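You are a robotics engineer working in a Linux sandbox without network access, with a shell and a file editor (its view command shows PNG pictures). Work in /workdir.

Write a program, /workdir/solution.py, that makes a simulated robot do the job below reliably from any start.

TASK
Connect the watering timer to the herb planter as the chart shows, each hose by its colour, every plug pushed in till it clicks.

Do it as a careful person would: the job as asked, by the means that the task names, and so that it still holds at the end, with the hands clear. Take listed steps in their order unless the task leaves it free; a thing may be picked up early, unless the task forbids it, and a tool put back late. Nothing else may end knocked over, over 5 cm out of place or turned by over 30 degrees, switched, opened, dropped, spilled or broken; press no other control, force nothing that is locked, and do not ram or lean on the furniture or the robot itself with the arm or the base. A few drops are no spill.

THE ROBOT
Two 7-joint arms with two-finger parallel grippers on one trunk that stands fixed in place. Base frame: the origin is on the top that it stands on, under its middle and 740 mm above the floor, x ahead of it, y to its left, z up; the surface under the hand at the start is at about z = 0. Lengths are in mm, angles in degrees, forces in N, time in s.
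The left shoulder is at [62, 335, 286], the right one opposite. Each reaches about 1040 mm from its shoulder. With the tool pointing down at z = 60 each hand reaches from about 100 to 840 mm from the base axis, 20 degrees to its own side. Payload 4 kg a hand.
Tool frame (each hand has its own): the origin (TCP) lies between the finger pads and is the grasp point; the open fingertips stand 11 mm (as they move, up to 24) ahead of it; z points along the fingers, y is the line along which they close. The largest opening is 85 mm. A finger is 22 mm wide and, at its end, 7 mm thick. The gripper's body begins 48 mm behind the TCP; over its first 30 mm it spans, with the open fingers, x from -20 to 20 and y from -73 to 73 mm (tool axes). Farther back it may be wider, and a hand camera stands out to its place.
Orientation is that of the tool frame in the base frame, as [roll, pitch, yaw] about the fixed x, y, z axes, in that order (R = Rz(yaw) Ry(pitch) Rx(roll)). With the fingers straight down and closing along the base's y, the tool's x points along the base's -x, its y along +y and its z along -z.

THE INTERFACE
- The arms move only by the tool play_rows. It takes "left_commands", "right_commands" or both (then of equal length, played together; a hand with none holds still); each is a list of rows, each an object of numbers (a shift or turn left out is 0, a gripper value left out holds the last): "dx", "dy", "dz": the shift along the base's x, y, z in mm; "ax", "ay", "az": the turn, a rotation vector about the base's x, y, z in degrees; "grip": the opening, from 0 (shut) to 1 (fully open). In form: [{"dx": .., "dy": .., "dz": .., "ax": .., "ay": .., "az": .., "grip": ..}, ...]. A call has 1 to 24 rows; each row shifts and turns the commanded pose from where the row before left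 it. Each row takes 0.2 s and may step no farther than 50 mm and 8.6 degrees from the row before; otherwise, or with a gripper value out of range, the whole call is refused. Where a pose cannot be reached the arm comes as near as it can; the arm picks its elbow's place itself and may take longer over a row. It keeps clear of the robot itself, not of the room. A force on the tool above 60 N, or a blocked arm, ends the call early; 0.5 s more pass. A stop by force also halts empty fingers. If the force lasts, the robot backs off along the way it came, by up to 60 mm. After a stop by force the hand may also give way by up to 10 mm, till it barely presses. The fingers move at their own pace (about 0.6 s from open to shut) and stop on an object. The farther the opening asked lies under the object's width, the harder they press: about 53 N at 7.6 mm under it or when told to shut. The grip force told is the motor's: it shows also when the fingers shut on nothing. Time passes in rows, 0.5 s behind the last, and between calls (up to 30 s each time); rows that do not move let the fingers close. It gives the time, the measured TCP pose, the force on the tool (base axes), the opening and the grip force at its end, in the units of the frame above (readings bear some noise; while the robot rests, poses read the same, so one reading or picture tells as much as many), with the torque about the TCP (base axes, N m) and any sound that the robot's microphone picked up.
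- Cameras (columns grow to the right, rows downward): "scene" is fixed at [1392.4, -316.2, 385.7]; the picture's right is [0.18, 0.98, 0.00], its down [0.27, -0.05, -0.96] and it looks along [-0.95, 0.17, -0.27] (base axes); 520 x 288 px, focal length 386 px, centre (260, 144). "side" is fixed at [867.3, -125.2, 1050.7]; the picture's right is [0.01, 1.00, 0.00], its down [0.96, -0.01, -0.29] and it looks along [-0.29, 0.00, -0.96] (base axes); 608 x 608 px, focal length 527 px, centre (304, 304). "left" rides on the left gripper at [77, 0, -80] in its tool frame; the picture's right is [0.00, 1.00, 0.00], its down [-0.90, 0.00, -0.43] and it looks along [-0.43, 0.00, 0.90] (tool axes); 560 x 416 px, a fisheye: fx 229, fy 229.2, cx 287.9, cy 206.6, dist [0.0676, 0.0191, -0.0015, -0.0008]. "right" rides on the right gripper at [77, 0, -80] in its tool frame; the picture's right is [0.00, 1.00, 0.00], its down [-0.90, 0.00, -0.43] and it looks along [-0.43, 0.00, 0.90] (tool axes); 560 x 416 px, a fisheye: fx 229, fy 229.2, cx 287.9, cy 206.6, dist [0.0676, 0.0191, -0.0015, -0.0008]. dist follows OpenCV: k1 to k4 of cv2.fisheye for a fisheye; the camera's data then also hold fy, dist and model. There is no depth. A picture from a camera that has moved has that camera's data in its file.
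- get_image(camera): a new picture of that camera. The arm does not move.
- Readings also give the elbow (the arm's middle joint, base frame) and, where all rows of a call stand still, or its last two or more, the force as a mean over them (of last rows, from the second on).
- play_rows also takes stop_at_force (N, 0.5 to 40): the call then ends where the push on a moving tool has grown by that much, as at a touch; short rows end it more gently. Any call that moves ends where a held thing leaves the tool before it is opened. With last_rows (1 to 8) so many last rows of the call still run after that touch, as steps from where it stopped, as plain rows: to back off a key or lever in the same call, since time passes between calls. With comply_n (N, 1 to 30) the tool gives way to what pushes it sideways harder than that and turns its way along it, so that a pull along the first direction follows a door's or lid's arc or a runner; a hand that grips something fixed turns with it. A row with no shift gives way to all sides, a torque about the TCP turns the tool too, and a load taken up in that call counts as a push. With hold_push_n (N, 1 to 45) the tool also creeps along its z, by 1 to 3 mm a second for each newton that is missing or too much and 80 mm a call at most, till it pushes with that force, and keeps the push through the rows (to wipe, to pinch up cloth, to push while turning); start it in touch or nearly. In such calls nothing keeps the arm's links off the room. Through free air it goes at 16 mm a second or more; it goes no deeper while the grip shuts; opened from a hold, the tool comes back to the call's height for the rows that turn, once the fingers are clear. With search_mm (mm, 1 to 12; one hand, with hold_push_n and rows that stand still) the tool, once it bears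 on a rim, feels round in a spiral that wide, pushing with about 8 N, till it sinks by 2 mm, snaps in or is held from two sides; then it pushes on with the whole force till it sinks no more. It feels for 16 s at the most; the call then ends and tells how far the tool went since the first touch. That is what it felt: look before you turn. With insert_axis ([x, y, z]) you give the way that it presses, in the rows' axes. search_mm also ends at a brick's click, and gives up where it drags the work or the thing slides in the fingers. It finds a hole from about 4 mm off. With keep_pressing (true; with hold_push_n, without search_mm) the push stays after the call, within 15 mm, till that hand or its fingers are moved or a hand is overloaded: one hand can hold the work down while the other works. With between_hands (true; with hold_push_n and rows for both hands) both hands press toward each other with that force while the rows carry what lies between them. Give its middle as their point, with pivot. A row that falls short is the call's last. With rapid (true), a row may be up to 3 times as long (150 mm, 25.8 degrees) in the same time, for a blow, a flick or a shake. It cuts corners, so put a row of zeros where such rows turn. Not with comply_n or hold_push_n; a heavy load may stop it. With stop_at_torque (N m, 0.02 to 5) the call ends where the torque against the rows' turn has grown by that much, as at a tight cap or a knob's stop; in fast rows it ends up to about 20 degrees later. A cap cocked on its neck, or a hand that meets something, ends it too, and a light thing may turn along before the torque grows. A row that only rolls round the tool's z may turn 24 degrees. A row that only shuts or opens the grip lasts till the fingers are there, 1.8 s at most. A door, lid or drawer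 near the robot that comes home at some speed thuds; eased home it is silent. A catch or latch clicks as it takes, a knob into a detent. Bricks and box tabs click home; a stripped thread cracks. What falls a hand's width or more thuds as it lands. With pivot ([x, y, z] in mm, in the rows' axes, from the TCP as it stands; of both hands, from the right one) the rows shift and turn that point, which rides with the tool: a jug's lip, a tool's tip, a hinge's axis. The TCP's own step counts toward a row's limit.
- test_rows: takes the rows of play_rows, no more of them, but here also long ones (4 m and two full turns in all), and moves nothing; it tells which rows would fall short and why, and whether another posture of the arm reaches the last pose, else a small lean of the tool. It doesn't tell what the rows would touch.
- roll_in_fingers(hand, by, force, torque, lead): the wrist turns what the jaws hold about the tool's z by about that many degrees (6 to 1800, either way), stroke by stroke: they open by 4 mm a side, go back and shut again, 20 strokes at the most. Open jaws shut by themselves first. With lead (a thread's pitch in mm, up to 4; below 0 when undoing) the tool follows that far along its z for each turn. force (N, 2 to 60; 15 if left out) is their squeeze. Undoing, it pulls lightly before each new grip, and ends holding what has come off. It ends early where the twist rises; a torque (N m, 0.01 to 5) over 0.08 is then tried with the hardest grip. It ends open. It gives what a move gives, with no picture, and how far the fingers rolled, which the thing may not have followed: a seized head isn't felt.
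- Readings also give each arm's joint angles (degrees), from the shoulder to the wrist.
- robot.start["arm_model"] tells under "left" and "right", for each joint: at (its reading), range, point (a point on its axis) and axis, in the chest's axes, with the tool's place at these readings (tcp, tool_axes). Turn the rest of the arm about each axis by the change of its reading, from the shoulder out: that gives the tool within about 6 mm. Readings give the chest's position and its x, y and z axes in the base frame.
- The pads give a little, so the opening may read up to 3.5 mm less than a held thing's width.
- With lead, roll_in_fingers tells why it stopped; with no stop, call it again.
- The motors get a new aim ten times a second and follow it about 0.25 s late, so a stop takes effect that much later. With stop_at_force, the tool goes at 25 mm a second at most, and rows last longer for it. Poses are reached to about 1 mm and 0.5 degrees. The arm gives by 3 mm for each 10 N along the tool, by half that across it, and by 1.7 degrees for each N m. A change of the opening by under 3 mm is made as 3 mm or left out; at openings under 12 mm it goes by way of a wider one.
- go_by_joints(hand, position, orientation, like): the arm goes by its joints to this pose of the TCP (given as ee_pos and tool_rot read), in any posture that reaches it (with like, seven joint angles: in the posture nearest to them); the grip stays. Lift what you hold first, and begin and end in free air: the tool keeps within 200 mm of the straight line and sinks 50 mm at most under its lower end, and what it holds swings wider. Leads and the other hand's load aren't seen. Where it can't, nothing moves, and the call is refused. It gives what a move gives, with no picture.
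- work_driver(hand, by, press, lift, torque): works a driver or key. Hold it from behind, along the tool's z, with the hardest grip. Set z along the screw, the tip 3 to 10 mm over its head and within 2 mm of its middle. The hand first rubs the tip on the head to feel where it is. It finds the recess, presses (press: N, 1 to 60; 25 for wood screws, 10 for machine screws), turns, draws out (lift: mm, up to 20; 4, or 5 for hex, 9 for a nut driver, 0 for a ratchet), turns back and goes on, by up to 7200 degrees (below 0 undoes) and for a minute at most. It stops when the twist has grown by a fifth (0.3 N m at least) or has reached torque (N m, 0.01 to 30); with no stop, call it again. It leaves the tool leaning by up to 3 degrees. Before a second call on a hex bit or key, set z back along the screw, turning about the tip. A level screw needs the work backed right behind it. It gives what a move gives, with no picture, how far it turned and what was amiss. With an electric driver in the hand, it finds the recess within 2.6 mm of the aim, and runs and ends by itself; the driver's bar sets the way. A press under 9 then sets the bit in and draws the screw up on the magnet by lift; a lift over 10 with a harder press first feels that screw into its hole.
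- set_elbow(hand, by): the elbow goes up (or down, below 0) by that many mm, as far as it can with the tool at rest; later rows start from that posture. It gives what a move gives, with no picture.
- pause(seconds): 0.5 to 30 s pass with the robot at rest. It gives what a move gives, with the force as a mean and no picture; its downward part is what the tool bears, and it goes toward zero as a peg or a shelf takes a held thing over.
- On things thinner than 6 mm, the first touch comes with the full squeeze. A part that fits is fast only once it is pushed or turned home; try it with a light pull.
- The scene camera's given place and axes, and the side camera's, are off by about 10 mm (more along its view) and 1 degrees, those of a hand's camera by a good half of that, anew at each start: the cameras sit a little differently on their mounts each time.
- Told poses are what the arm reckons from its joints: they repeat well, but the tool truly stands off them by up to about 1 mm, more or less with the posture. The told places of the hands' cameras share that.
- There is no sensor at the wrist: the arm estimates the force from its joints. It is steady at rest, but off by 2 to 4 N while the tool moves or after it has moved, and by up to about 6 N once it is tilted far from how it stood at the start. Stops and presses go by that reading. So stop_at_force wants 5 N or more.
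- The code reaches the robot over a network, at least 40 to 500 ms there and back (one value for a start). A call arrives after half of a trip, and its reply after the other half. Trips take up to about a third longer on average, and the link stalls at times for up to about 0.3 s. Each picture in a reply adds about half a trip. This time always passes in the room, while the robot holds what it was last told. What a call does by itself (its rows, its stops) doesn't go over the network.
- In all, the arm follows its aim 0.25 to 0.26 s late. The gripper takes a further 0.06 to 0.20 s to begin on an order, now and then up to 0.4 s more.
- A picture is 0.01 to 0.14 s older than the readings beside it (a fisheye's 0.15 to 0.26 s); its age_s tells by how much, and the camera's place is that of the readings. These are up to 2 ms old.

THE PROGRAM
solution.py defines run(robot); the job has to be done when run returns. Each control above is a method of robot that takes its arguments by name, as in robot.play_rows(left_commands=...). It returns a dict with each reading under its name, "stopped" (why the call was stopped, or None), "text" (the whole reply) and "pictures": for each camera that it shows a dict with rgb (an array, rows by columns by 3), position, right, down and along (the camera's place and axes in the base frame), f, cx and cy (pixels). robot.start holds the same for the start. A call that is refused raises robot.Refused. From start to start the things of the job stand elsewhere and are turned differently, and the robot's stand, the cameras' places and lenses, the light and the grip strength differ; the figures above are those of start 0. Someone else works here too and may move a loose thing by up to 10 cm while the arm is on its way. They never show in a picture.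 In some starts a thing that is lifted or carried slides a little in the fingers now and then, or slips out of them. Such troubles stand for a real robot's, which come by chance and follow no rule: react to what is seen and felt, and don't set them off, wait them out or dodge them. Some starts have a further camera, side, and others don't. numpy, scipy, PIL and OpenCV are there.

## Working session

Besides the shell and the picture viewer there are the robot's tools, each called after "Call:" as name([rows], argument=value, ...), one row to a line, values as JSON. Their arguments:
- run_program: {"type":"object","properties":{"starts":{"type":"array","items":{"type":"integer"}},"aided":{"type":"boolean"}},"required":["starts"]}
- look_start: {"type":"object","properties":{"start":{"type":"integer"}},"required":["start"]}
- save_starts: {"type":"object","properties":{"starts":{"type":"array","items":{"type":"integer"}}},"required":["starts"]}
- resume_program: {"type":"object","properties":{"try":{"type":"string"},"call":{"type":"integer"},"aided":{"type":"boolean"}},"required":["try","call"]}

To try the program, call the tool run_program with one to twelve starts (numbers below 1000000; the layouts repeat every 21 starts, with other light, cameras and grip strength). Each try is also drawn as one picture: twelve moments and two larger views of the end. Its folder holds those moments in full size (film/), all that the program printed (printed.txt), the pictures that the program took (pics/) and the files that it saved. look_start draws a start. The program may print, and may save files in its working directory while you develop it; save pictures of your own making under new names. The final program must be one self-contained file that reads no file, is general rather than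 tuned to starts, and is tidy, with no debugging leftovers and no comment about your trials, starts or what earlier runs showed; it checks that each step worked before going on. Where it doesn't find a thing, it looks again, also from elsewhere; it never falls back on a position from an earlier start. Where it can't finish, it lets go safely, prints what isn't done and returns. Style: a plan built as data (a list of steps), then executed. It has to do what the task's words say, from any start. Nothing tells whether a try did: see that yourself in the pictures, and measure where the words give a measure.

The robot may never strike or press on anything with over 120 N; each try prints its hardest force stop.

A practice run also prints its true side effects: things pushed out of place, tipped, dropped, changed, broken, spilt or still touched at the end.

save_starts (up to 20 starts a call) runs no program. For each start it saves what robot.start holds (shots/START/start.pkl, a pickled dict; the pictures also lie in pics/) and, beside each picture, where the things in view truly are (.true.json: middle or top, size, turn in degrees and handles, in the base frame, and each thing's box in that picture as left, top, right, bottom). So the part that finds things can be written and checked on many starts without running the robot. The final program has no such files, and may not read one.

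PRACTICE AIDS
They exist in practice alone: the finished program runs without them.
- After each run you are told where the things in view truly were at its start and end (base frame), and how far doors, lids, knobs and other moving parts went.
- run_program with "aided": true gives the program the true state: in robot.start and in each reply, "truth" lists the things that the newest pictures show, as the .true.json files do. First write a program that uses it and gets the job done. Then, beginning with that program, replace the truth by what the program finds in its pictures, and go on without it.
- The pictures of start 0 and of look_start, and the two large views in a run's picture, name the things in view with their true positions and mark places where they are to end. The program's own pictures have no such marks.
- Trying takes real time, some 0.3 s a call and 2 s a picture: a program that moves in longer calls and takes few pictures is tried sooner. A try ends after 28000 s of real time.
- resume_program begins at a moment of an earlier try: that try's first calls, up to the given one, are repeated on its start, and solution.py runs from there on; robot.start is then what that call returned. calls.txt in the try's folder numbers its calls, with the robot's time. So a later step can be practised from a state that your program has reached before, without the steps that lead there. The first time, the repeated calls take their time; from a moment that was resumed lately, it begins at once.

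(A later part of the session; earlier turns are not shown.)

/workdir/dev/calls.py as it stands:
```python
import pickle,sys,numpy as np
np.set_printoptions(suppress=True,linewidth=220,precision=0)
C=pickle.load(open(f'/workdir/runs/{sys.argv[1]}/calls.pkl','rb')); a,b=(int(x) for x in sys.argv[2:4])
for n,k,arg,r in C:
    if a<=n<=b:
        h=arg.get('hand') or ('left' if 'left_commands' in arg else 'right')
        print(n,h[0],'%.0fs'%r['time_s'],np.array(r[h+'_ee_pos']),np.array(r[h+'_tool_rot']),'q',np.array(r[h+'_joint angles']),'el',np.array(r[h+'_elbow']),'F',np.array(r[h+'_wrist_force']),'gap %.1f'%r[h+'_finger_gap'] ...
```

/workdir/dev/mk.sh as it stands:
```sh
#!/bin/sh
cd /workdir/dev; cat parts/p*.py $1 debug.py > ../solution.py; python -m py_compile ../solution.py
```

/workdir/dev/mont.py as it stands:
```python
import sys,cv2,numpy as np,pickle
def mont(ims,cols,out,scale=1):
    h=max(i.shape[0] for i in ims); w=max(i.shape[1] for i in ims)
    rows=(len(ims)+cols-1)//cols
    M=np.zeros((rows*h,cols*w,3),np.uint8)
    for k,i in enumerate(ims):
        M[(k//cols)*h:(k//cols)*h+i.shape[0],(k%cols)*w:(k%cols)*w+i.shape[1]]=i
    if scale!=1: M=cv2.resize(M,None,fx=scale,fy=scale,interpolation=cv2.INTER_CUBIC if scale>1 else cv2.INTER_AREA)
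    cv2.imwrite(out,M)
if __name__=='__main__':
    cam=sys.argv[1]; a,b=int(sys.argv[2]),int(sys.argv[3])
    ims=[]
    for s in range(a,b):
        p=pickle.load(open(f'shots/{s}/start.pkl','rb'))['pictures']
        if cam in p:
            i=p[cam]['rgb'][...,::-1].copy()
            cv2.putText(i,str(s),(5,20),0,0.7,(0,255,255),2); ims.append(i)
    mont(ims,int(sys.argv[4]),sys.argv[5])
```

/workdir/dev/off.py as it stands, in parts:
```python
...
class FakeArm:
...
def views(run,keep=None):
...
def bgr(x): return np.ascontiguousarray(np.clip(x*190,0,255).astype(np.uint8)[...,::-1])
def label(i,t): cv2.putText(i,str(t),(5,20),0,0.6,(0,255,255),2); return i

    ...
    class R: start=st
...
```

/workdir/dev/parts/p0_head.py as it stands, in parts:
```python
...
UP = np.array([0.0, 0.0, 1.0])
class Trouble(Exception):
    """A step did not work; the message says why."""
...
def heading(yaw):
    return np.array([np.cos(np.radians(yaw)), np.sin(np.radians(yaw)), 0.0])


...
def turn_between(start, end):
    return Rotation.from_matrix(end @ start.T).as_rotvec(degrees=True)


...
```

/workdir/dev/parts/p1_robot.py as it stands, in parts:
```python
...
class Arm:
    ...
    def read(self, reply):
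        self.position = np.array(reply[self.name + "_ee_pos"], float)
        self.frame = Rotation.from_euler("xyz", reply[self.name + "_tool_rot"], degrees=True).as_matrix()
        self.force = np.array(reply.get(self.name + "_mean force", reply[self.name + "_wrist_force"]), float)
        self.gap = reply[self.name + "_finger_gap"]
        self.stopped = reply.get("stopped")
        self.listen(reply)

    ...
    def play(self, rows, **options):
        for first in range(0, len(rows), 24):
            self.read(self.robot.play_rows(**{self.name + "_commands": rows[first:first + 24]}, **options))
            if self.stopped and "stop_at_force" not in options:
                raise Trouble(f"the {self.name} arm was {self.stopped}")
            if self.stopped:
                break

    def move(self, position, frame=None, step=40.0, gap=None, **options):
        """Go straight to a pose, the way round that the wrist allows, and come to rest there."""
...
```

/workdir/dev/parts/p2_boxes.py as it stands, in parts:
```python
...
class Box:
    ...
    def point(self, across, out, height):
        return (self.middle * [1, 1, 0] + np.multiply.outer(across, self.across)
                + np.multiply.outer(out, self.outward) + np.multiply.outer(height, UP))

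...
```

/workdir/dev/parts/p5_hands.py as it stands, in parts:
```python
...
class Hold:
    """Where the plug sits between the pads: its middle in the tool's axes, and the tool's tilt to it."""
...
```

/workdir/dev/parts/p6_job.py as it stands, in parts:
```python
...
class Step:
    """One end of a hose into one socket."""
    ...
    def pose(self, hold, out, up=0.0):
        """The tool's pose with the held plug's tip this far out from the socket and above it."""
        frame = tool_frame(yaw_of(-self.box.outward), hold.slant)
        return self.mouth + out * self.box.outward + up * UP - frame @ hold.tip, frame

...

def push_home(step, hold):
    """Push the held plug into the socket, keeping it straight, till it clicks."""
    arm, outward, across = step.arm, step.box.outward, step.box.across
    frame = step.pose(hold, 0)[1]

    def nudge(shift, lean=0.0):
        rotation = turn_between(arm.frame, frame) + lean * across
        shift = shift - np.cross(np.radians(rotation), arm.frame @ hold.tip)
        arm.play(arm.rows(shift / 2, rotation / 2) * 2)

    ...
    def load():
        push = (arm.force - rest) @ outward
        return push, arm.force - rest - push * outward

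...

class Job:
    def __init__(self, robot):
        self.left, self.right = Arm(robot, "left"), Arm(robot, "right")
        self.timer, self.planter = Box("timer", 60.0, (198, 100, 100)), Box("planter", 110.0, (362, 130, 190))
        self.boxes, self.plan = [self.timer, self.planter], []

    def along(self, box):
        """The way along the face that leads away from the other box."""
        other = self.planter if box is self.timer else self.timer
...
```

```bash
cd /workdir; sed -n '/^\[83\]/,/^\[10[0-9]\] /p' runs/015_start5/notes.txt | cut -c1-200 | tail -22;  echo; awk -F'[][]' '$2>=165 && $2<=240' runs/015_start5/notes.txt | cut -c1-260; cd dev; python calls.py 015_start5 92 99 | cut -c1-170; python calls.py 015_start5 178 190 | cut -c1-170
```

```text
[83] push d 11.3 u 0.8 z 0.6 | pitch 0.1 yaw -0.0 roll 0.1 | Fn 27.6 Fu -0.1 Fz 0.0
[84] push d 11.4 u 0.8 z 0.5 | pitch -0.1 yaw -0.2 roll 0.1 | Fn 31.8 Fu -0.1 Fz -1.5
[85] push d 11.3 u 0.8 z 0.5 | pitch 0.0 yaw -0.1 roll 0.2 | Fn 33.6 Fu 1.2 Fz -1.1
[86] push d 11.4 u 0.8 z 0.5 | pitch 0.1 yaw 0.1 roll 0.0 | Fn 35.4 Fu 3.1 Fz -0.4
[87] push d 11.5 u 0.9 z 0.5 | pitch 0.1 yaw -0.2 roll 0.1 | Fn 37.3 Fu 4.2 Fz 2.7
[88] push d 11.5 u 0.9 z 0.4 | pitch -0.1 yaw -0.1 roll 0.1 | Fn 37.3 Fu 5.1 Fz 3.1
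[89] push d 11.6 u 1.0 z 0.5 | pitch 0.1 yaw -0.2 roll 0.3 | Fn 39.2 Fu 6.3 Fz 2.7
[90] push d 11.7 u 0.8 z 0.6 | pitch 0.2 yaw 0.1 roll 0.2 | Fn 40.7 Fu 7.6 Fz 4.1
[91] push d 11.7 u 0.9 z 0.5 | pitch 0.1 yaw 0.0 roll 0.2 | Fn 41.0 Fu 8.1 Fz 4.9
   [92] STOPPED stopped in row 2 (right hand): the arm was blocked; the commanded pose is now the measured one
[92] LAY [-139.4  115.     0. ] -33.17
   [97] STOPPED stopped in row 6 (right hand): the force on the tool changed by as much as was asked; the commanded pose now lies on the row's line, as far along as the tool got
[97] TROUBLE the right arm was stopped in row 2 (right hand): the arm was blocked; the commanded pose is now the measured one
[105] fit yellow [ 670.4 -398.8    9. ] y-37.4 p-1.3 m0.05 [-146.   112.7    9. ]

[165] push d 4.9 u 0.4 z -0.1 | pitch 0.1 yaw 0.1 roll 0.1 | Fn 5.2 Fu -1.3 Fz -0.6
[166] push d 5.9 u 0.4 z 0.3 | pitch -0.2 yaw -0.0 roll -0.2 | Fn 6.5 Fu -1.7 Fz 0.7
[167] push d 8.2 u 0.7 z 0.3 | pitch -0.6 yaw 0.2 roll -0.0 | Fn 5.9 Fu -0.2 Fz 0.1
[168] push d 8.8 u 0.7 z 0.2 | pitch 0.2 yaw -0.1 roll 0.1 | Fn 10.0 Fu -0.6 Fz -1.3
[169] push d 9.3 u 0.7 z 0.2 | pitch 0.1 yaw -0.1 roll -0.0 | Fn 13.4 Fu -0.5 Fz -1.0
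[170] push d 9.7 u 0.6 z 0.4 | pitch -0.2 yaw -0.3 roll 0.2 | Fn 15.4 Fu -1.1 Fz -1.7
[171] push d 10.2 u 0.5 z 0.1 | pitch 0.0 yaw 0.1 roll -0.3 | Fn 17.5 Fu -0.8 Fz -2.1
[172] push d 10.6 u 0.6 z 0.0 | pitch 0.0 yaw -0.3 roll 0.2 | Fn 20.6 Fu 0.4 Fz -1.2
[173] push d 12.2 u 0.7 z 0.3 | pitch 0.1 yaw 0.0 roll 0.0 | Fn 21.6 Fu 0.8 Fz -2.5
   [174] heard snap
[174] push d 14.7 u 0.7 z -0.1 | pitch -0.6 yaw -0.1 roll 0.1 | Fn 21.6 Fu 1.4 Fz -0.7
[179] STEP the red hose into the left socket of the timer
[184] fit red [ 579.1 -420.     8.4] y-56.8 p0.8 m0.01 [-97.   32.9   8.4]
[184] SWEEP [-93.7  16.7  32.3] [-109.8   96.6    8. ] 1.30
   [187] STOPPED stopped in row 4 (right hand): the force on the tool passed its limit at 90 N (the readings are from after the stop); the commanded pose is now the measured one
[187] TROUBLE the right arm was stopped in row 4 (right hand): the force on the tool passed its limit at 90 N (the readings are from after the stop); the commanded pose is now the measured one
[194] fit red [ 579.5 -420.5    7.3] y-56.8 p1.0 m0.01 [-97.7  32.8   7.3]
[194] SWEEP [-94.4  16.6  32.3] [-110.5   96.6    8. ] 1.30
   [198] STOPPED stopped in row 5 (right hand): the force on the tool changed by as much as was asked; the commanded pose now lies on the row's line, as far along as the tool got
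[198] landed [ 1.5  1.2 11.5] [ 4.2  1.8 -0.8]
   [203] STOPPED stopped in row 3 (right hand): the force on the tool changed by as much as was asked; the commanded pose now lies on the row's line, as far along as the tool got
[203] landed [ 2.   0.8 18. ] [ 3.5  2.1 -3.8]
   [208] STOPPED stopped in row 3 (right hand): the force on the tool changed by as much as was asked; the commanded pose now lies on the row's line, as far along as the tool got
[208] landed [ 1.8  1.3 19.3] [ 2.5  1.3 -1.2]
   [213] STOPPED stopped in row 4 (right hand): the force on the tool changed by as much as was asked; the commanded pose now lies on the row's line, as far along as the tool got
[213] landed [ 1.7  0.9 17.2] [ 2.4  1.2 -1.9]
   [218] STOPPED stopped in row 5 (right hand): the force on the tool changed by as much as was asked; the commanded pose now lies on the row's line, as far along as the tool got
[218] landed [ 1.7  1.4 12.8] [0.1 0.5 1.8]
[222] TROUBLE its plug lay too close to something else
[230] fit red [ 582.4 -418.8    8.7] y-54.2 p1.6 m0.01 [-98.5  36.1   8.7]
[230] SWEEP [-95.9  19.7  32.3] [-108.5  100.3    8. ] 1.30
[234] landed [-0.3  0.2 -0. ] [1.  0.2 0.6]
[236] TROUBLE its plug lay too close to something else
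92 r 144s [ 465. -313.   63.] [180.  15.  45.] q [ 17.  40.  12. 101.   2.  51.  37.] el [ 324. -256.  605.] F [ 2. -1.  1.] gap 16.1 stopped in row 2 (right hand): the a
93 r 145s [ 466. -313.   66.] [-180.   16.   45.] q [ 17.  41.  12. 100.   2.  53.  36.] el [ 324. -255.  605.] F [  5.  -9. -49.] gap 16.1  
94 r 147s [ 503. -276.   92.] [-180.   15.   45.] q [19. 42. 11. 91.  1. 61. 34.] el [ 326. -243.  600.] F [1. 0. 0.] gap 16.1  
95 r 151s [ 661. -388.   92.] [-180.   15.  147.] q [ -9.  45. -13.  86.  27.  40. 128.] el [ 350. -381.  586.] F [ 1.  0. -0.] gap 16.1  
96 r 152s [ 660. -389.   50.] [-180.   15.  147.] q [ -8.  48. -11.  87.  29.  35. 126.] el [ 368. -380.  568.] F [ 0. -0. -0.] gap 16.1  
97 r 154s [ 661. -388.   32.] [-180.   15.  147.] q [ -8.  50. -11.  87.  30.  34. 126.] el [ 378. -380.  557.] F [3. 0. 0.] gap 16.1 stopped in row 6 (right hand): the f
98 r 156s [ 661. -388.   32.] [-180.   15.  147.] q [ -8.  50. -11.  87.  30.  34. 126.] el [ 378. -379.  557.] F [ 3.  0. -0.] gap 27.6  
99 r 157s [ 657. -385.   62.] [-180.   15.  147.] q [ -8.  47. -12.  87.  29.  37. 126.] el [ 362. -381.  574.] F [ 1.  0. -0.] gap 27.6  
178 r 257s [ 507. -356.   93.] [-180.   15.   44.] q [15. 42. 19. 92. -2. 59. 46.] el [ 333. -263.  599.] F [-0. -2. -1.] gap 27.6  
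179 r 259s [ 507. -356.  150.] [-180.   15.   44.] q [15. 37. 19. 89. -1. 67. 46.] el [ 306. -270.  622.] F [1. 0. 1.] gap 27.6  
180 r 262s [ 637. -353.  230.] [180.  10. 135.] q [ -1.  35.  -5.  73.  11.  65. 128.] el [ 300. -340.  631.] F [0. 1. 0.] gap 27.6  
182 r 264s [ 621. -363.  150.] [180.  10. 135.] q [ -2.  38.  -4.  84.  13.  52. 126.] el [ 316. -345.  620.] F [ 2.  1. -0.] gap 27.6  
184 r 265s [ 573. -411.  150.] [-180.   10.  134.] q [ -9.  33.  -5.  94.  13.  47. 131.] el [ 283. -369.  640.] F [ 0. -0.  1.] gap 27.6  
186 r 271s [ 566. -428.  150.] [180.  15.  33.] q [ 6. 45. 23. 73. -6. 76. 47.] el [ 359. -303.  580.] F [ 0. -1.  2.] gap 12.7  
187 r 272s [ 567. -434.  121.] [179.  16.  33.] q [ 6. 48. 22. 74. -5. 72. 46.] el [ 372. -304.  567.] F [ 2. -1.  5.] gap 2.5 stopped in row 4 (right hand): the force 
188 r 274s [ 567. -433.  121.] [179.  16.  33.] q [ 6. 48. 22. 74. -5. 72. 46.] el [ 371. -304.  568.] F [ 1. -1.  0.] gap 27.9  
189 r 275s [ 566. -433.  148.] [180.  15.  33.] q [ 6. 45. 22. 72. -5. 75. 46.] el [ 360. -307.  580.] F [-0. -0.  0.] gap 27.9  
190 r 279s [ 636. -354.  229.] [180.  10. 135.] q [ -1.  35.  -5.  73.  11.  65. 128.] el [ 299. -341.  632.] F [ 2. -0. -0.] gap 27.9  
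```

```bash
cd /workdir; awk -F'[][]' '$2>=45 && $2<=280' runs/015_start37/notes.txt | cut -c1-220 | grep -v "push d -"; grep -h " hold " runs/015_start{7,10,2,3,5}/notes.txt | cut -c1-150
```

```text
[46] timer [[94, 47, 60], [65, 94, 63], [74, 62, 94]]
[46] planter [[46, 91, 27], [46, 47, 94], [92, 41, 34]]
[46] STEP the yellow hose into the right socket of the timer
[52] fit yellow [ 694.7 -464.6    8.2] y-39.5 p-1.1 m0.05 [-209.6   83.2    8.2]
[55] refit yellow [ 694.6 -464.6    7.9] y-39.6 p-1.4 m0.05
[55] grasp tilt 15 roll 0 gap 28 z 26.7 cost 0.2
[59] gap 16.00 [ 0.3 -0.5 -0. ] [-1.8  2.5 -0.5]
[63] hold (x-2.2 z19.9 s14.9 mid[-9.4 21.9]) [-2.9  1.4] [-5.3  1.2] 16.00 ('true', array([-8.7,  0.4, 22. ]), 92, 135.0)
[69] push d 0.1 u 0.4 z -0.1 | pitch 0.3 yaw 0.1 roll -0.1 | Fn -0.4 Fu 2.0 Fz -0.2
[70] push d 2.5 u -0.1 z -0.1 | pitch -0.1 yaw 0.1 roll 0.2 | Fn 2.8 Fu 2.1 Fz -1.6
[71] push d 3.8 u 0.2 z 1.0 | pitch 0.3 yaw -0.1 roll -0.1 | Fn 6.1 Fu -0.1 Fz -5.7
[72] push d 4.4 u 0.3 z 1.0 | pitch 0.4 yaw -0.3 roll -0.1 | Fn 8.8 Fu 1.2 Fz -3.6
[73] push d 4.8 u 0.4 z 1.2 | pitch -0.6 yaw -0.1 roll -0.1 | Fn 8.6 Fu 1.7 Fz -1.7
[74] push d 7.2 u 0.2 z 1.0 | pitch -0.0 yaw -0.0 roll 0.1 | Fn 11.0 Fu 0.2 Fz -1.6
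[75] push d 7.9 u 0.1 z 0.9 | pitch 0.2 yaw -0.0 roll 0.2 | Fn 14.6 Fu 0.6 Fz -1.3
[76] push d 7.9 u 0.1 z 0.9 | pitch -0.1 yaw 0.1 roll -0.0 | Fn 17.2 Fu 1.7 Fz -2.0
[77] push d 8.0 u 0.2 z 0.9 | pitch -0.1 yaw -0.4 roll 0.3 | Fn 21.3 Fu 2.7 Fz -2.8
[78] push d 8.5 u 0.1 z 0.9 | pitch -0.0 yaw -0.0 roll -0.2 | Fn 24.0 Fu 0.9 Fz -2.7
[79] push d 8.5 u 0.1 z 0.9 | pitch 0.0 yaw -0.1 roll 0.1 | Fn 25.6 Fu 1.9 Fz -0.8
[80] push d 9.0 u 0.2 z 0.9 | pitch 0.1 yaw -0.0 roll 0.2 | Fn 28.2 Fu 2.0 Fz -2.2
[81] push d 9.1 u 0.1 z 0.9 | pitch 0.1 yaw 0.1 roll 0.2 | Fn 32.0 Fu 1.8 Fz -1.5
[82] push d 9.2 u 0.2 z 0.9 | pitch 0.1 yaw -0.2 roll 0.2 | Fn 33.8 Fu 2.9 Fz -1.4
[83] push d 9.2 u 0.1 z 0.9 | pitch 0.1 yaw -0.1 roll -0.2 | Fn 35.3 Fu 3.2 Fz -1.4
[84] push d 9.4 u 0.2 z 0.9 | pitch 0.1 yaw -0.1 roll 0.1 | Fn 37.3 Fu 4.9 Fz 1.8
[85] push d 9.6 u 0.2 z 0.9 | pitch -0.0 yaw 0.1 roll 0.2 | Fn 39.9 Fu 6.6 Fz 2.3
[86] push d 9.7 u 0.3 z 0.8 | pitch 0.1 yaw 0.0 roll 0.3 | Fn 40.7 Fu 7.6 Fz 2.7
[87] push d 9.7 u 0.4 z 0.9 | pitch -0.0 yaw -0.1 roll 0.3 | Fn 42.0 Fu 7.9 Fz 3.6
[88] push d 10.1 u 0.5 z 0.7 | pitch 0.1 yaw 0.0 roll 0.0 | Fn 42.7 Fu 11.3 Fz 2.3
   [89] STOPPED stopped in row 2 (right hand): the arm was blocked; the commanded pose is now the measured one
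[89] LAY [-209.5  115.     0. ] -39.62
   [94] STOPPED stopped in row 6 (right hand): the force on the tool changed by as much as was asked; the commanded pose now lies on the row's line, as far along as the tool got
[94] TROUBLE the right arm was stopped in row 2 (right hand): the arm was blocked; the commanded pose is now the measured one
[102] fit yellow [ 721.5 -444.9    8.4] y-38.2 p-0.1 m0.04 [-214.4  116.     8.4]
[105] refit yellow [ 721.3 -444.9    8.2] y-38.4 p-1.0 m0.05
[105] grasp tilt 15 roll 0 gap 28 z 26.7 cost 0.2
[109] gap 16.00 [0.4 0.1 0.3] [ 1.2  1.8 -0.3]
[113] hold (x-2.2 z20.3 s15.4 mid[-9.4 22.3]) [-3.2 -0. ] [-6.   0.8] 16.00 ('true', array([-9.8, -0.2, 21.8]), 92, 135.0)
[119] push d 2.5 u 0.1 z 0.9 | pitch -0.0 yaw 0.2 roll -0.3 | Fn 3.9 Fu 1.1 Fz -1.1
[120] push d 3.6 u -0.0 z 0.8 | pitch 0.4 yaw 0.1 roll 0.5 | Fn 7.5 Fu 0.0 Fz -4.0
[121] push d 3.9 u 0.0 z 0.9 | pitch 0.1 yaw -0.3 roll -0.0 | Fn 9.1 Fu 1.1 Fz -2.7
[122] push d 5.1 u 0.1 z 0.9 | pitch -0.2 yaw -0.1 roll -0.1 | Fn 11.4 Fu -0.3 Fz -3.4
[123] push d 5.2 u 0.1 z 0.8 | pitch -0.1 yaw -0.2 roll -0.1 | Fn 14.1 Fu 1.0 Fz -3.2
[124] push d 7.9 u 0.2 z 0.9 | pitch -0.1 yaw -0.1 roll 0.3 | Fn 13.2 Fu -0.5 Fz -2.3
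[125] push d 8.2 u 0.1 z 0.9 | pitch -0.2 yaw 0.1 roll -0.2 | Fn 16.8 Fu -0.4 Fz -2.8
[126] push d 8.2 u 0.2 z 1.0 | pitch -0.0 yaw -0.0 roll 0.1 | Fn 20.6 Fu 0.9 Fz -0.5
[127] push d 8.8 u 0.2 z 0.8 | pitch 0.1 yaw -0.1 roll 0.2 | Fn 23.4 Fu 0.4 Fz -1.1
[128] push d 9.1 u 0.2 z 0.8 | pitch -0.1 yaw -0.3 roll 0.0 | Fn 25.6 Fu 0.2 Fz -2.8
[129] push d 9.3 u 0.1 z 0.9 | pitch 0.3 yaw 0.0 roll 0.0 | Fn 29.8 Fu 2.2 Fz -1.4
[130] push d 10.3 u 0.4 z 0.7 | pitch 0.1 yaw 0.2 roll 0.2 | Fn 32.9 Fu 0.7 Fz -3.8
[131] push d 10.4 u 0.4 z 0.7 | pitch -0.1 yaw -0.1 roll 0.0 | Fn 35.9 Fu 1.0 Fz -1.8
[132] push d 10.4 u 0.4 z 0.8 | pitch -0.0 yaw -0.2 roll 0.1 | Fn 38.0 Fu 1.7 Fz -1.7
[133] push d 10.5 u 0.4 z 0.8 | pitch -0.0 yaw -0.2 roll 0.2 | Fn 39.6 Fu 3.0 Fz 0.2
[134] push d 10.5 u 0.4 z 0.7 | pitch -0.1 yaw 0.1 roll 0.1 | Fn 41.2 Fu 4.6 Fz 1.5
[135] push d 10.7 u 0.5 z 0.8 | pitch 0.2 yaw -0.0 roll 0.1 | Fn 42.8 Fu 6.6 Fz 2.3
[136] push d 10.7 u 0.5 z 0.8 | pitch 0.2 yaw -0.1 roll 0.1 | Fn 43.7 Fu 6.6 Fz 3.1
[137] push d 10.8 u 0.5 z 0.8 | pitch -0.0 yaw 0.1 roll 0.2 | Fn 44.4 Fu 7.4 Fz 4.6
[138] push d 10.8 u 0.4 z 0.7 | pitch 0.1 yaw 0.1 roll 0.4 | Fn 45.0 Fu 7.3 Fz 4.3
   [139] STOPPED stopped in row 2 (right hand): the arm was blocked; the commanded pose is now the measured one
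   [139] heard snap
[139] LAY [-214.3  115.     0. ] -38.43
   [141] STOPPED stopped in row 4 (right hand): the held thing left the tool; the commanded pose is now the measured one
[141] TROUBLE the right arm was stopped in row 4 (right hand): the held thing left the tool; the commanded pose is now the measured one
[151] fit yellow [ 459.4 -320.1   43.9] y-134.1 p-4.9 m0.03 [58.8 18.1 43.9]
[154] refit yellow [ 459.  -319.    45.9] y-135.6 p-2.6 m0.03
[154] grasp tilt 11 roll 0 gap 28 z 64.2 cost 0.1
[158] gap 16.00 [-0.8 -0.4  0.6] [-1.   2.6  0.1]
   [161] heard pop
[163] hold (x-2.0 z19.6 s13.6 mid[-9.3 21.4]) [-1.8  0.2] [ 0.6 -1.4] 16.00 ('true', array([-13. ,   0. ,  28.2]), 84, 135.0)
[212] push d 0.6 u -0.2 z -1.0 | pitch 0.5 yaw -0.0 roll 0.2 | Fn 10.4 Fu -1.6 Fz 2.1
[213] push d 0.8 u -0.2 z -1.5 | pitch 0.5 yaw 0.2 roll 0.1 | Fn 14.8 Fu 0.9 Fz 4.7
[216] LAY [ 59.8 115.    0. ] -85.19
   [220] STOPPED stopped in row 4 (right hand): the force on the tool changed by as much as was asked; the commanded pose now lies on the row's line, as far along as the tool got
[220] TROUBLE the plug did not click
[228] fit yellow [ 666.9 -303.7    9.7] y-60.6 p-0.9 m0.04 [-75.8 176.8   9.7]
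[231] refit yellow [ 667.  -303.6    9.3] y-60.4 p-2.1 m0.06
[231] grasp tilt 15 roll 0 gap 28 z 26.7 cost 11.8
[235] gap 4.50 [ 0.3 -0.3 -0. ] [0.4 1.2 0.6]
[235] LAY [-75.8 115.    0. ] -60.39
[239] TROUBLE its plug could only be taken in a grip that does not suit the socket
[247] fit yellow [ 621.6 -349.7    9.7] y-73.7 p-1.6 m0.04 [-76.5 112.3   9.7]
[250] refit yellow [ 621.4 -349.5    9.8] y-73.3 p-2.9 m0.05
[250] grasp tilt 15 roll 0 gap 28 z 26.7 cost 11.8
[254] gap 4.50 [ 0.2 -0.8 -0.1] [-1.3  1.9 -0.4]
[254] LAY [-76.2 100.    0. ] -73.31
[258] TROUBLE its plug could only be taken in a grip that does not suit the socket
[266] fit yellow [ 613.2 -363.8    9.8] y-75.2 p1.1 m0.03 [-80.6  96.4   9.8]
[269] refit yellow [ 613.  -363.6    9.6] y-74.7 p0.3 m0.05
[269] grasp tilt 15 roll 0 gap 28 z 26.7 cost 12.3
[273] gap 7.30 [0.1 0.5 0.1] [-0.4  0.5  0.4]
[273] LAY [-80.3 145.    0. ] -74.72
[277] TROUBLE its plug could only be taken in a grip that does not suit the socket
[126] hold (x-2.1 z20.3 s15.0 mid[-9.4 22.3]) [-1.5 -0. ] [-3.9  0.4] 16.00 ('true', array([-9.3, -0. , 20.6]), 94, -128.0)
[191] hold (x-2.7 z20.2 s15.0 mid[-10.   22.1]) [-0.2  0.3] [-3.6  0.3] 16.00 ('true', array([-9.8,  0.9, 21.3]), 94, -133.0)
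[254] hold (x-2.2 z19.9 s14.9 mid[-9.5 21.9]) [0.7 0.7] [-2.7  1.1] 16.00 ('true', array([-8.9, -0.2, 21.5]), 94, 139.0)
[322] hold (x-2.9 z19.7 s15.1 mid[-10.1  21.7]) [1.3 0.7] [-2.1  0.3] 16.00 ('true', array([-9.6,  0.4, 21.8]), 90, 135.0)
[425] hold (x-3.2 z21.1 s14.9 mid[-10.4  23.1]) [-1.8  0.1] [-3.2  1.1] 16.00 ('true', array([-10.2,   0.6,  22.7]), 93, -49.0)
[474] hold (x-2.8 z20.5 s15.0 mid[-10.1  22.5]) [-1.6  0.7] [-2.4  0.5] 16.00 ('true', array([-10.1,   0.1,  22.2]), 90, -45.0)
[610] hold (x-2.4 z20.3 s15.0 mid[-9.7 22.3]) [-2.4 -0.9] [-3.8 -0.7] 17.20 ('true', array([-9.4, -0.2, 20.8]), 90, -45.0)
[65] hold (x-2.9 z20.0 s15.0 mid[-10.1  22. ]) [-1.6 -1.9] [-3.  -1.5] 15.90 ('true', array([-10.1,   0.1,  21.3]), 88, 135.0)
[123] hold (x-3.1 z20.2 s15.1 mid[-10.3  22.1]) [-1.  -0.3] [-2.2 -0.5] 15.90 ('true', array([-10.2,  -0.3,  22.2]), 90, 135.0)
[176] hold (x-2.5 z20.1 s15.1 mid[-9.7 22.1]) [-0.9  5.3] [-1.1  0.5] 15.90 ('true', array([-9.5, -0.2, 21.9]), 90, 135.0)
[279] hold (x-3.2 z20.6 s15.0 mid[-10.4  22.6]) [-0.4  1.7] [-1.2  0.9] 16.60 ('true', array([-10. ,  -0.5,  21.6]), 90, -45.0)
[333] hold (x-2.9 z20.4 s14.8 mid[-10.1  22.3]) [-0.  1.] [-1.2  0.6] 15.90 ('true', array([-10. ,  -0.4,  22.8]), 90, -45.0)
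[65] hold (x-2.5 z19.9 s14.6 mid[-9.7 21.8]) [-1.9  0.4] [-3.5 -0.2] 16.00 ('true', array([-9.3, -0.5, 21.7]), 90, 135.0)
[101] hold (x-2.7 z20.5 s15.0 mid[-9.9 22.4]) [-0.4 -0.3] [-2.4  1.3] 16.00 ('true', array([-9.7, -0.1, 22.4]), 94, 135.0)
[411] hold (x-2.8 z20.2 s15.1 mid[-10.1  22.2]) [-1.7 -0.1] [-2.7  0.1] 16.40 ('true', array([-8.6, -0.3, 20.9]), 90, -45.0)
[454] hold (x-2.6 z20.0 s14.9 mid[-9.9 21.9]) [-0.6  0.6] [-1.2  0.8] 16.00 ('true', array([-8.2, -0.3, 21.1]), 90, -45.0)
[489] hold (x-2.6 z20.7 s15.0 mid[-9.8 22.6]) [-1.1 -0.4] [-2.1  0.4] 16.40 ('true', array([-9.4, -0.1, 22. ]), 90, -45.0)
[63] hold (x-2.4 z20.0 s14.8 mid[-9.7 21.9]) [-1.1  0.1] [-1.5 -0.5] 16.00 ('true', array([-9. ,  1.1, 22.2]), 88, 135.0)
[99] hold (x-2.4 z20.0 s15.0 mid[-9.7 22. ]) [0.9 0.8] [-0.5  0.8] 16.00 ('true', array([-8.7,  1.6, 22.4]), 90, 135.0)
[156] hold (x-1.8 z23.1 s14.9 mid[-9. 25.]) [0.7 1.1] [0.5 1.1] 16.50 ('true', array([-7.5,  0.4, 25.2]), 89, -46.0)
[300] hold (x-2.9 z19.9 s15.0 mid[-10.2  21.9]) [-0.5  1.1] [-1.7  0.9] 16.50 ('true', array([-9.6,  0.2, 21.3]), 90, 135.0)
[343] hold (x-2.8 z20.2 s14.8 mid[-10.1  22.1]) [-1.2 -0.9] [-2.8 -0.1] 16.80 ('true', array([-10.4,   0.2,  21.2]), 90, -45.0)
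[65] hold (x-3.2 z19.8 s15.2 mid[-10.5  21.8]) [-1.8  0.8] [-4.4  1.4] 16.10 ('true', array([-10.1,   0.2,  21.5]), 92, 135.0)
[116] hold (x-3.2 z20.2 s15.4 mid[-10.4  22.2]) [-2.7 -0.5] [-3.7 -0.7] 16.40 ('true', array([-10.6,   0.3,  21.8]), 89, 134.0)
[156] hold (x-3.3 z20.4 s15.2 mid[-10.5  22.3]) [0.4 0.8] [-1.6 -0.2] 16.10 ('true', array([-9.7,  0.3, 21.9]), 90, 135.0)
[255] hold (x-2.3 z20.0 s14.9 mid[-9.6 21.9]) [-0.3  1.1] [-0.9  0.7] 16.10 ('true', array([-9.1, -0.3, 22.2]), 90, 135.0)
[294] hold (x-2.6 z20.3 s14.7 mid[-9.8 22.2]) [-2.6  0.4] [-3.   0.6] 17.10 ('true', array([-9.6, -0.6, 21.7]), 90, -45.0)
[333] hold (x-2.7 z20.1 s15.0 mid[-10.  22.]) [-1.1  0.2] [-2.3  0.2] 16.70 ('true', array([-9.1, -0.5, 22. ]), 90, -45.0)
[369] hold (x-2.8 z20.4 s15.3 mid[-10.   22.3]) [-0.1  0.4] [-1.3  1. ] 16.40 ('true', array([-9.3,  0.1, 21.5]), 90, -45.0)
```

```bash
cd /workdir/dev; cat > t17.py <<'E'
import pickle,sys,numpy as np
from scipy.spatial.transform import Rotation as Ro
np.set_printoptions(suppress=True,linewidth=220,precision=2)
C=pickle.load(open(f'/workdir/runs/{sys.argv[1]}/calls.pkl','rb')); a,b=(int(x) for x in sys.argv[2:4])
B=np.array([[-1,1,0],[1,1,0],[0,0,2**.5]])/2**.5
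first=None; cum=np.zeros(6)
for n,k,arg,r in C:
    if a<=n<=b and k=='play_rows':
        h='left' if 'left_commands' in arg else 'right'
        p=np.array(r[h+'_ee_pos']); R=Ro.from_euler('xyz',r[h+'_tool_rot'],degrees=True); F=np.array(r[h+'_wrist_force']); M=np.array(r[h+'_torque'])
        if first is None: first=(p,R,F,M)
        else:
            for row in arg[h+'_commands']: cum+=[row.get(x,0) for x in('dx','dy','dz','ax','ay','az')]
        F=F-first[2]; M=M-first[3]; pin=R.apply([-26,0,26.3])/1000
        print(n,'cmd',(B@cum[:3]).round(1),(B@cum[3:]).round(1),'meas',(B@(p-first[0])).round(1),(B@(R*first[1].inv()).as_rotvec(degrees=True)).round(1),'F',(B@F).round(0),'Mpin',B@(M-np.cross(pin,F)),'q',np.round(r[h+'_joint angles'],1))
E
python t17.py 015_start37 118 139; echo; python t17.py 015_start5 162 174; cat > t18.py <<'E'
from off import *
import sys
run=sys.argv[1]; nos=[int(x) for x in sys.argv[2:]]
V=views(run,lambda e:e['no'] in nos)
mont([label(bgr(v.rgb),v.no) for v in V],min(4,len(V)),'a.png')
E
OMP_NUM_THREADS=1 python t18.py 015_start5 181 183 185 191
```

```text
118 cmd [0. 0. 0.] [0. 0. 0.] meas [0. 0. 0.] [0. 0. 0.] F [0. 0. 0.] Mpin [0. 0. 0.] q [21.4 41.8 18.2 99.3 -3.4 52.8 41.2]
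119 cmd [-0. -3. -0.] [-0.  -0.3 -0.3] meas [-0.4 -2.8 -0.9] [-0.   0.  -0.5] F [ 1.  4. -1.] Mpin [ 0.4  -0.09 -0.01] q [21.2 41.7 18.3 99.8 -3.5 52.4 41.1]
120 cmd [ 0.3 -6.   0.6] [-0.  -0.6 -0.1] meas [ 0.1 -4.  -0.6] [-0.4 -0.8 -0.4] F [-0.  7. -4.] Mpin [ 0.37 -0.11  0.04] q [ 21.7  41.2  18.6 100.9  -3.2  51.   40.6]
121 cmd [ 0.2 -8.3 -0.3] [ 0.7 -0.1 -0.1] meas [ 0.1 -4.2 -0.9] [-0.1 -0.3 -0. ] F [ 1.  9. -3.] Mpin [ 0.27  0.   -0.02] q [ 21.4  41.5  18.3 100.4  -3.1  51.8  41.1]
122 cmd [  0.1 -10.7  -0.9] [ 1.  -0.1 -0.3] meas [-0.1 -5.3 -1.1] [ 0.2 -0.2 -0.2] F [-1. 11. -4.] Mpin [ 0.16  0.02 -0.03] q [ 21.4  41.6  18.4 100.3  -3.1  52.1  41. ]
123 cmd [  0.1 -13.1  -1.3] [ 1.1 -0.2 -0.4] meas [-0.1 -5.4 -0.9] [ 0.1 -0.2 -0.1] F [ 1. 14. -3.] Mpin [ 0.19 -0.01 -0.03] q [ 21.2  41.5  18.3 100.4  -3.1  51.9  41.1]
124 cmd [  0.1 -15.6  -1.8] [ 1.3 -0.3 -0.6] meas [-0.1 -8.1 -1. ] [ 0.1 -0.6 -0.2] F [-1. 13. -2.] Mpin [ 0.03  0.14 -0.08] q [ 22.6  41.4  20.2 101.1  -4.3  51.4  42.1]
125 cmd [ -0.1 -18.   -2.2] [ 1.4  0.  -0.7] meas [-0.2 -8.4 -1.1] [ 0.2 -0.1 -0.4] F [-1. 16. -3.] Mpin [ 0.15  0.12 -0.07] q [ 22.2  41.6  20.1 100.8  -4.5  51.9  42.4]
126 cmd [ -0.  -20.5  -2.6] [ 1.5 -0.2 -0.6] meas [-0.1 -8.5 -1. ] [-0.  -0.4 -0.3] F [ 0. 20. -1.] Mpin [ 0.17  0.03 -0.  ] q [ 22.3  41.4  20.1 101.1  -4.3  51.5  42.3]
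127 cmd [  0.1 -22.9  -2.8] [ 1.8 -0.1 -0.6] meas [ 0.  -9.1 -0.8] [-0.1 -0.5 -0.2] F [ 0. 23. -1.] Mpin [ 0.21  0.03 -0.  ] q [ 22.4  41.2  20.1 101.4  -4.3  51.1  42.3]
128 cmd [ -0.  -25.3  -3.2] [ 2.1  0.1 -0.8] meas [ 0.  -9.3 -0.9] [ 0.1 -0.3 -0. ] F [-0. 25. -3.] Mpin [ 0.16  0.19 -0.02] q [ 22.3  41.4  20.  101.1  -4.2  51.5  42.5]
129 cmd [ -0.2 -27.7  -3.6] [ 2.3  0.1 -1.1] meas [-0.1 -9.6 -0.7] [-0.3 -0.3 -0.3] F [ 2. 29. -2.] Mpin [ 0.33 -0.07  0.13] q [ 22.   41.2  19.9 101.4  -4.5  51.1  42.6]
130 cmd [  0.1 -30.   -4.2] [ 2.9  0.1 -1.1] meas [ -0.4 -10.6  -0.7] [-0.1 -0.5 -0.5] F [ 0. 33. -4.] Mpin [ 0.38 -0.01  0.09] q [ 22.2  41.2  20.1 101.5  -4.3  51.1  42.2]
131 cmd [  0.2 -32.4  -4.9] [ 3.3  0.3 -0.9] meas [ -0.4 -10.7  -0.8] [ 0.1 -0.3 -0.2] F [ 0. 36. -2.] Mpin [ 0.37 -0.    0.01] q [ 22.2  41.3  20.  101.3  -4.2  51.4  42.4]
132 cmd [  0.3 -34.9  -5.2] [ 3.4  0.3 -1. ] meas [ -0.2 -10.7  -0.8] [-0.  -0.4 -0.1] F [ 1. 38. -2.] Mpin [ 0.3  -0.    0.06] q [ 22.2  41.2  20.  101.5  -4.2  51.1  42.5]
133 cmd [  0.3 -37.3  -5.6] [ 3.7  0.4 -1.2] meas [ -0.1 -10.7  -0.8] [-0.  -0.5 -0.1] F [ 2. 39.  0.] Mpin [0.19 0.09 0.07] q [ 22.3  41.2  20.  101.6  -4.   51.   42.3]
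134 cmd [  0.4 -39.7  -5.7] [ 4.   0.6 -1.5] meas [ -0.4 -10.7  -0.8] [ 0.1 -0.4 -0.4] F [ 4. 41.  1.] Mpin [0.15 0.03 0.15] q [ 22.2  41.3  20.  101.4  -4.1  51.3  42.2]
135 cmd [  1.  -42.1  -5.7] [ 4.1  0.7 -1.4] meas [ -0.4 -11.   -0.7] [-0.2 -0.4 -0.3] F [ 6. 42.  2.] Mpin [ 0.15 -0.03  0.09] q [ 22.   41.1  19.9 101.6  -4.2  51.   42.4]
136 cmd [  1.8 -44.5  -5.7] [ 4.6  0.8 -1.4] meas [ -0.4 -11.   -0.7] [-0.2 -0.4 -0.2] F [ 6. 43.  3.] Mpin [0.06 0.07 0.04] q [ 22.   41.1  19.9 101.7  -4.1  50.9  42.4]
137 cmd [  2.4 -46.8  -5.6] [ 5.1  0.9 -1.5] meas [ -0.4 -11.   -0.8] [ 0.  -0.5 -0.4] F [ 7. 44.  4.] Mpin [-0.02  0.09  0.19] q [ 22.2  41.2  20.  101.5  -4.1  51.1  42.2]
138 cmd [  3.3 -49.2  -5.3] [ 5.3  1.1 -1.5] meas [ -0.4 -11.1  -0.7] [-0.1 -0.7 -0.4] F [ 7. 45.  4.] Mpin [0.16 0.06 0.16] q [ 22.3  41.1  20.1 101.7  -4.1  50.8  42. ]
139 cmd [  4.1 -51.6  -5. ] [ 5.7  1.5 -1.4] meas [ -0.1 -13.3  -0.5] [-0.1 -0.4 -0.3] F [-1.  1.  1.] Mpin [0.07 0.24 0.08] q [ 21.7  40.9  19.6 101.9  -3.8  50.8  42.2]

162 cmd [0. 0. 0.] [0. 0. 0.] meas [0. 0. 0.] [0. 0. 0.] F [0. 0. 0.] Mpin [0. 0. 0.] q [14.6 45.1 17.1 91.2 -2.2 56.5 45. ]
163 cmd [ 0.3 -3.  -0.1] [-0.1 -0.4  0. ] meas [ 1.  -2.5 -0.2] [-0.2 -0.5  0. ] F [1. 1. 0.] Mpin [ 0.07 -0.08 -0.09] q [14.8 44.6 17.3 92.4 -2.  55.3 44.8]
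164 cmd [-0.  -6.  -0.1] [ 0.  -0.3 -0. ] meas [ 0.1 -4.  -0.3] [-0.4 -0.6  0.3] F [-1.  3.  0.] Mpin [-0.16  0.02 -0.05] q [14.6 44.4 17.2 92.7 -1.9 54.9 45.1]
165 cmd [-0.4 -8.3 -0.5] [ 0.6 -0.1 -0.3] meas [-0.  -5.1  0. ] [-0.2 -0.5 -0.1] F [-1.  5. -1.] Mpin [-0.13 -0.05 -0.03] q [14.5 44.5 17.3 92.6 -1.9 55.1 44.9]
166 cmd [ -0.5 -10.7  -0.8] [ 0.9  0.  -0.2] meas [ 0.  -5.9 -0.6] [ 0.1 -0.2  0.1] F [-2.  7.  1.] Mpin [-0.17  0.04 -0.03] q [14.4 44.7 17.2 92.3 -1.9 55.6 45.1]
167 cmd [ -0.7 -13.2  -0.7] [ 1.  -0.2 -0.2] meas [-0.4 -8.1 -0.9] [ 0.5 -0.4 -0.2] F [-0.  6.  0.] Mpin [-0.17 -0.02 -0.01] q [14.6 44.8 17.5 92.4 -1.6 55.8 44.7]
168 cmd [ -0.6 -15.8  -0.5] [ 0.7 -0.2 -0. ] meas [-0.1 -9.  -0.2] [-0.3 -0.5  0.1] F [-1. 10. -1.] Mpin [-0.02  0.   -0.06] q [14.2 44.2 17.2 93.4 -1.8 54.6 45.3]
169 cmd [ -0.7 -18.1  -1. ] [ 1.2 -0.1 -0.2] meas [-0.1 -9.5 -0.3] [-0.2 -0.4  0.1] F [-0. 14. -1.] Mpin [-0.02 -0.03 -0.01] q [14.1 44.3 17.2 93.2 -1.7 54.8 45.3]
170 cmd [ -0.8 -20.5  -1.4] [ 1.5 -0.1 -0.3] meas [ 0.1 -9.8 -0.7] [ 0.1 -0.6  0.3] F [-1. 15. -2.] Mpin [-0.04 -0.01 -0.11] q [14.4 44.3 17.3 93.3 -1.5 54.8 45.1]
171 cmd [ -1.2 -23.   -1.6] [ 1.6  0.1 -0.5] meas [ -0.2 -10.4  -0.3] [-0.1 -0.1 -0.1] F [-1. 18. -2.] Mpin [-0.11 -0.05 -0.03] q [13.9 44.4 17.1 93.  -1.8 55.2 45.4]
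172 cmd [ -1.1 -25.4  -2. ] [ 1.9 -0.2 -0.4] meas [  0.1 -10.7  -0.2] [-0.1 -0.6  0.3] F [ 0. 21. -1.] Mpin [-0.07 -0.05 -0.01] q [14.2 44.1 17.2 93.6 -1.5 54.5 45.2]
173 cmd [ -1.3 -27.8  -2.4] [ 2.1  0.  -0.7] meas [ -0.2 -12.4  -0.4] [-0.2 -0.4  0. ] F [ 1. 22. -3.] Mpin [-0.04  0.04  0.03] q [13.9 44.  17.1 93.7 -1.6 54.5 45.4]
174 cmd [ -1.2 -30.2  -2.9] [ 2.5  0.  -0.7] meas [ -0.1 -14.6  -0.5] [ 0.5 -0.5  0.1] F [ 1. 22. -1.] Mpin [0.01 0.02 0.04] q [15.  44.4 18.7 93.7 -2.3 54.8 46.1]
```

View /workdir/dev/a.png

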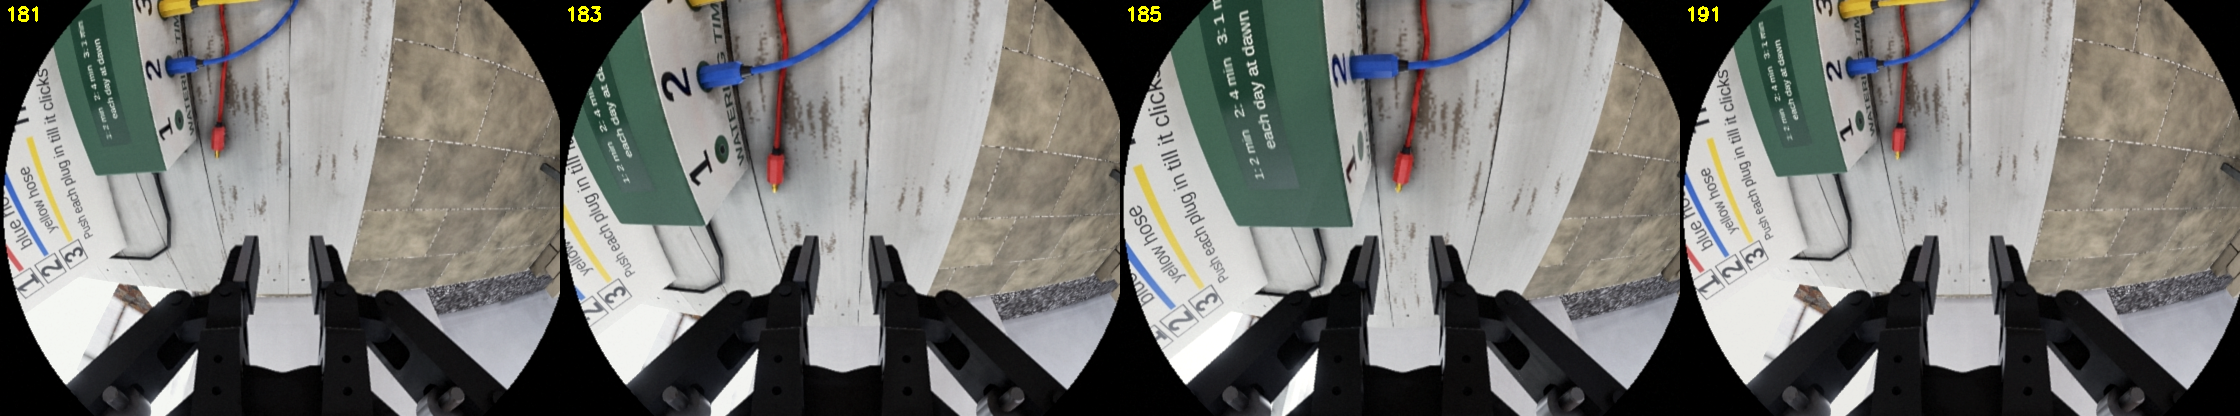

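```bash
cd /workdir/dev; grep -h -A3 "^\[2[0-9]\] \[\|^\[4[0-9]\] \[" ../runs/015_start37/notes.txt ../runs/015_start7/notes.txt | grep "\] \[ \?[0-9]" ; python - <<'E'
p='parts/p6_job.py'; s=open(p).read()
a=s.index('def push_home'); b=s.index('class Job:')
s=s[:a]+'''class Push:
    """Pushes a held plug into its socket; the arm is soft, so it is steered by the readings."""

    def __init__(self, step, hold):
        self.arm, self.mouth, self.outward, self.across = step.arm, step.mouth, step.box.outward, step.box.across
        self.hold, self.frame = hold, step.pose(hold, 0)[1]
        self.aim, self.rest = self.mouth, self.arm.force

    @property
    def miss(self):
        """How deep the pin is in the socket, and the way from the pin to the aim across it."""
        miss = self.aim - self.arm.position - self.arm.frame @ self.hold.tip
        return miss @ self.outward, miss - (miss @ self.outward) * self.outward

    @property
    def load(self):
        """The force against the push, and the force across it."""
        force = self.arm.force - self.rest
        return force @ self.outward, force - (force @ self.outward) * self.outward

    def nudge(self, shift, lean=0.0, rock=None):
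        """Shift the pin and set the tool square again; then rock it to and fro about the pin."""
        def rows(shift, rotation):
            shift = shift - np.cross(np.radians(rotation), self.arm.frame @ self.hold.point(20))
            return self.arm.rows(shift / 2, rotation / 2) * 2

        motion = rows(shift, turn_between(self.arm.frame, self.frame) + lean * self.across)
        for share in () if rock is None else (1, -1, -1, 1):
            motion += rows(np.zeros(3), share * rock)
        self.arm.play(motion)

    def unload(self):
        for _ in range(6):
            push, sideways = self.load
            if np.hypot(push, np.linalg.norm(sideways)) < 5:
                break
            self.nudge(0.5 * push * self.outward + 0.12 * sideways, -0.06 * push)

    def enter(self, aim):
        """Try to get the pin into the hole at this aim."""
        self.aim = aim
        for _ in range(4):
            depth, aside = self.miss
            if abs(depth + 3) < 1.5 and np.linalg.norm(aside) < 0.4:
                break
            self.nudge(aside + (depth + 3) * self.outward)
        self.rest = self.arm.force
        for _ in range(10):
            depth, aside = self.miss
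            self.note()
            if depth > 3:
                return True
            if self.load[0] > 12:
                break
            self.nudge(0.7 * aside - 3 * self.outward)
        self.unload()
        return False

    def press(self):
        """Push ever harder, with no force across the pin, and rock it so that it can't jam."""
        for count in range(26):
            push, sideways = self.load
            self.note()
            if self.arm.clicked or self.miss[0] > 20:
                break
            rock = (2.5 * self.across, 1.5 * UP)[count % 3 == 2] if push > 11 else None
            ahead = 2.5 if push < 37 else 0.0
            self.nudge(0.12 * sideways - ahead * self.outward, 0.11 * ahead, rock)
        self.unload()

    def note(self):
        (depth, aside), (push, sideways), skew, across = self.miss, self.load, turn_between(self.arm.frame, self.frame), self.across
        note("push", "d %.1f u %.1f z %.1f | pitch %.1f yaw %.1f roll %.1f | Fn %.1f Fu %.1f Fz %.1f" % (
            depth, aside @ across, aside[2], skew @ across, skew[2], skew @ self.outward, push, sideways @ across, sideways[2]))

    def home(self):
        """Whether the plug clicked."""
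        self.arm.clicked = False
        if any(self.enter(self.mouth + right * self.across + up * UP)
               for right, up in ((0, -0.4), (0, -2.7), (0, 2.2), (2.2, 0), (-2.2, 0))):
            try:
                self.press()
            except Trouble:
                pass
        return self.arm.clicked


'''+s[b:]
s=s.replace("        push_home(step, hold)\n",'''        if not Push(step, hold).home():
            arm.move(*step.pose(hold, 15), step=4)
            raise Trouble("the plug did not click")
''')
open(p,'w').write(s)
E
sed -n '1,/^def run/p' x_job.py | sed '$d' > x_note.py
cat x_note.py > x_push.py; cat >> x_push.py <<'E'
def run(robot):
    j=Job(robot); a=j.right
    b=j.timer; b.outward=heading(44.8)
    b.middle=min([np.array([487.7,-374.6,45]),np.array([558.3,-304,45])],key=lambda m:np.linalg.norm(m+[-20,60,0]-a.position))
    s=min((Step('yellow',b,i,a) for i in range(3)),key=lambda s:abs((s.mouth-a.position)@b.across)); h=Hold('yellow',-2.2,20,15)
    b.middle=b.middle+(a.position-s.pose(h,10)[0]).dot(b.across)*b.across
    print('RESULT',Push(s,h).home())
    for l in CALLS[:0]: pass
E
./mk.sh x_push.py; grep -n "^ *6[2-5]\b" ../runs/015_start37/calls.txt | cut -c1-100; sed -n '1,3p' ../runs/015_start37/calls.txt | cut -c1-150;  sed -n '126,128p' ../runs/015_start7/calls.txt | cut -c1-100
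```

```text
[23] [ 247.7 -134.1   45.1] 44.84 [ 5.6 -0.3  3.4 -0.   0.5 -0.1]
[42] [ 488.  -374.5   44.9] 44.81 [ 0.6  4.4 -1.4 -0.5  0.3 -0. ]
[23] [318.5 -63.3  45. ] 44.80 [ 7.4 -2.5 10.4  0.2  0.2 -0.2]
[44] [ 558.4 -304.2   45. ] 45.13 [ 0.2 -1.4  8.  -0.5  0.4  0.1]
62:62 117.5 s play_rows
63:63 119.1 s play_rows
64:64 119.3 s get_image
65:65 120.4 s play_rows
1 1.2 s play_rows
2 12.7 s go_by_joints
3 13.9 s play_rows
126 188.3 s play_rows
127 188.4 s get_image
128 189.5 s play_rows
```

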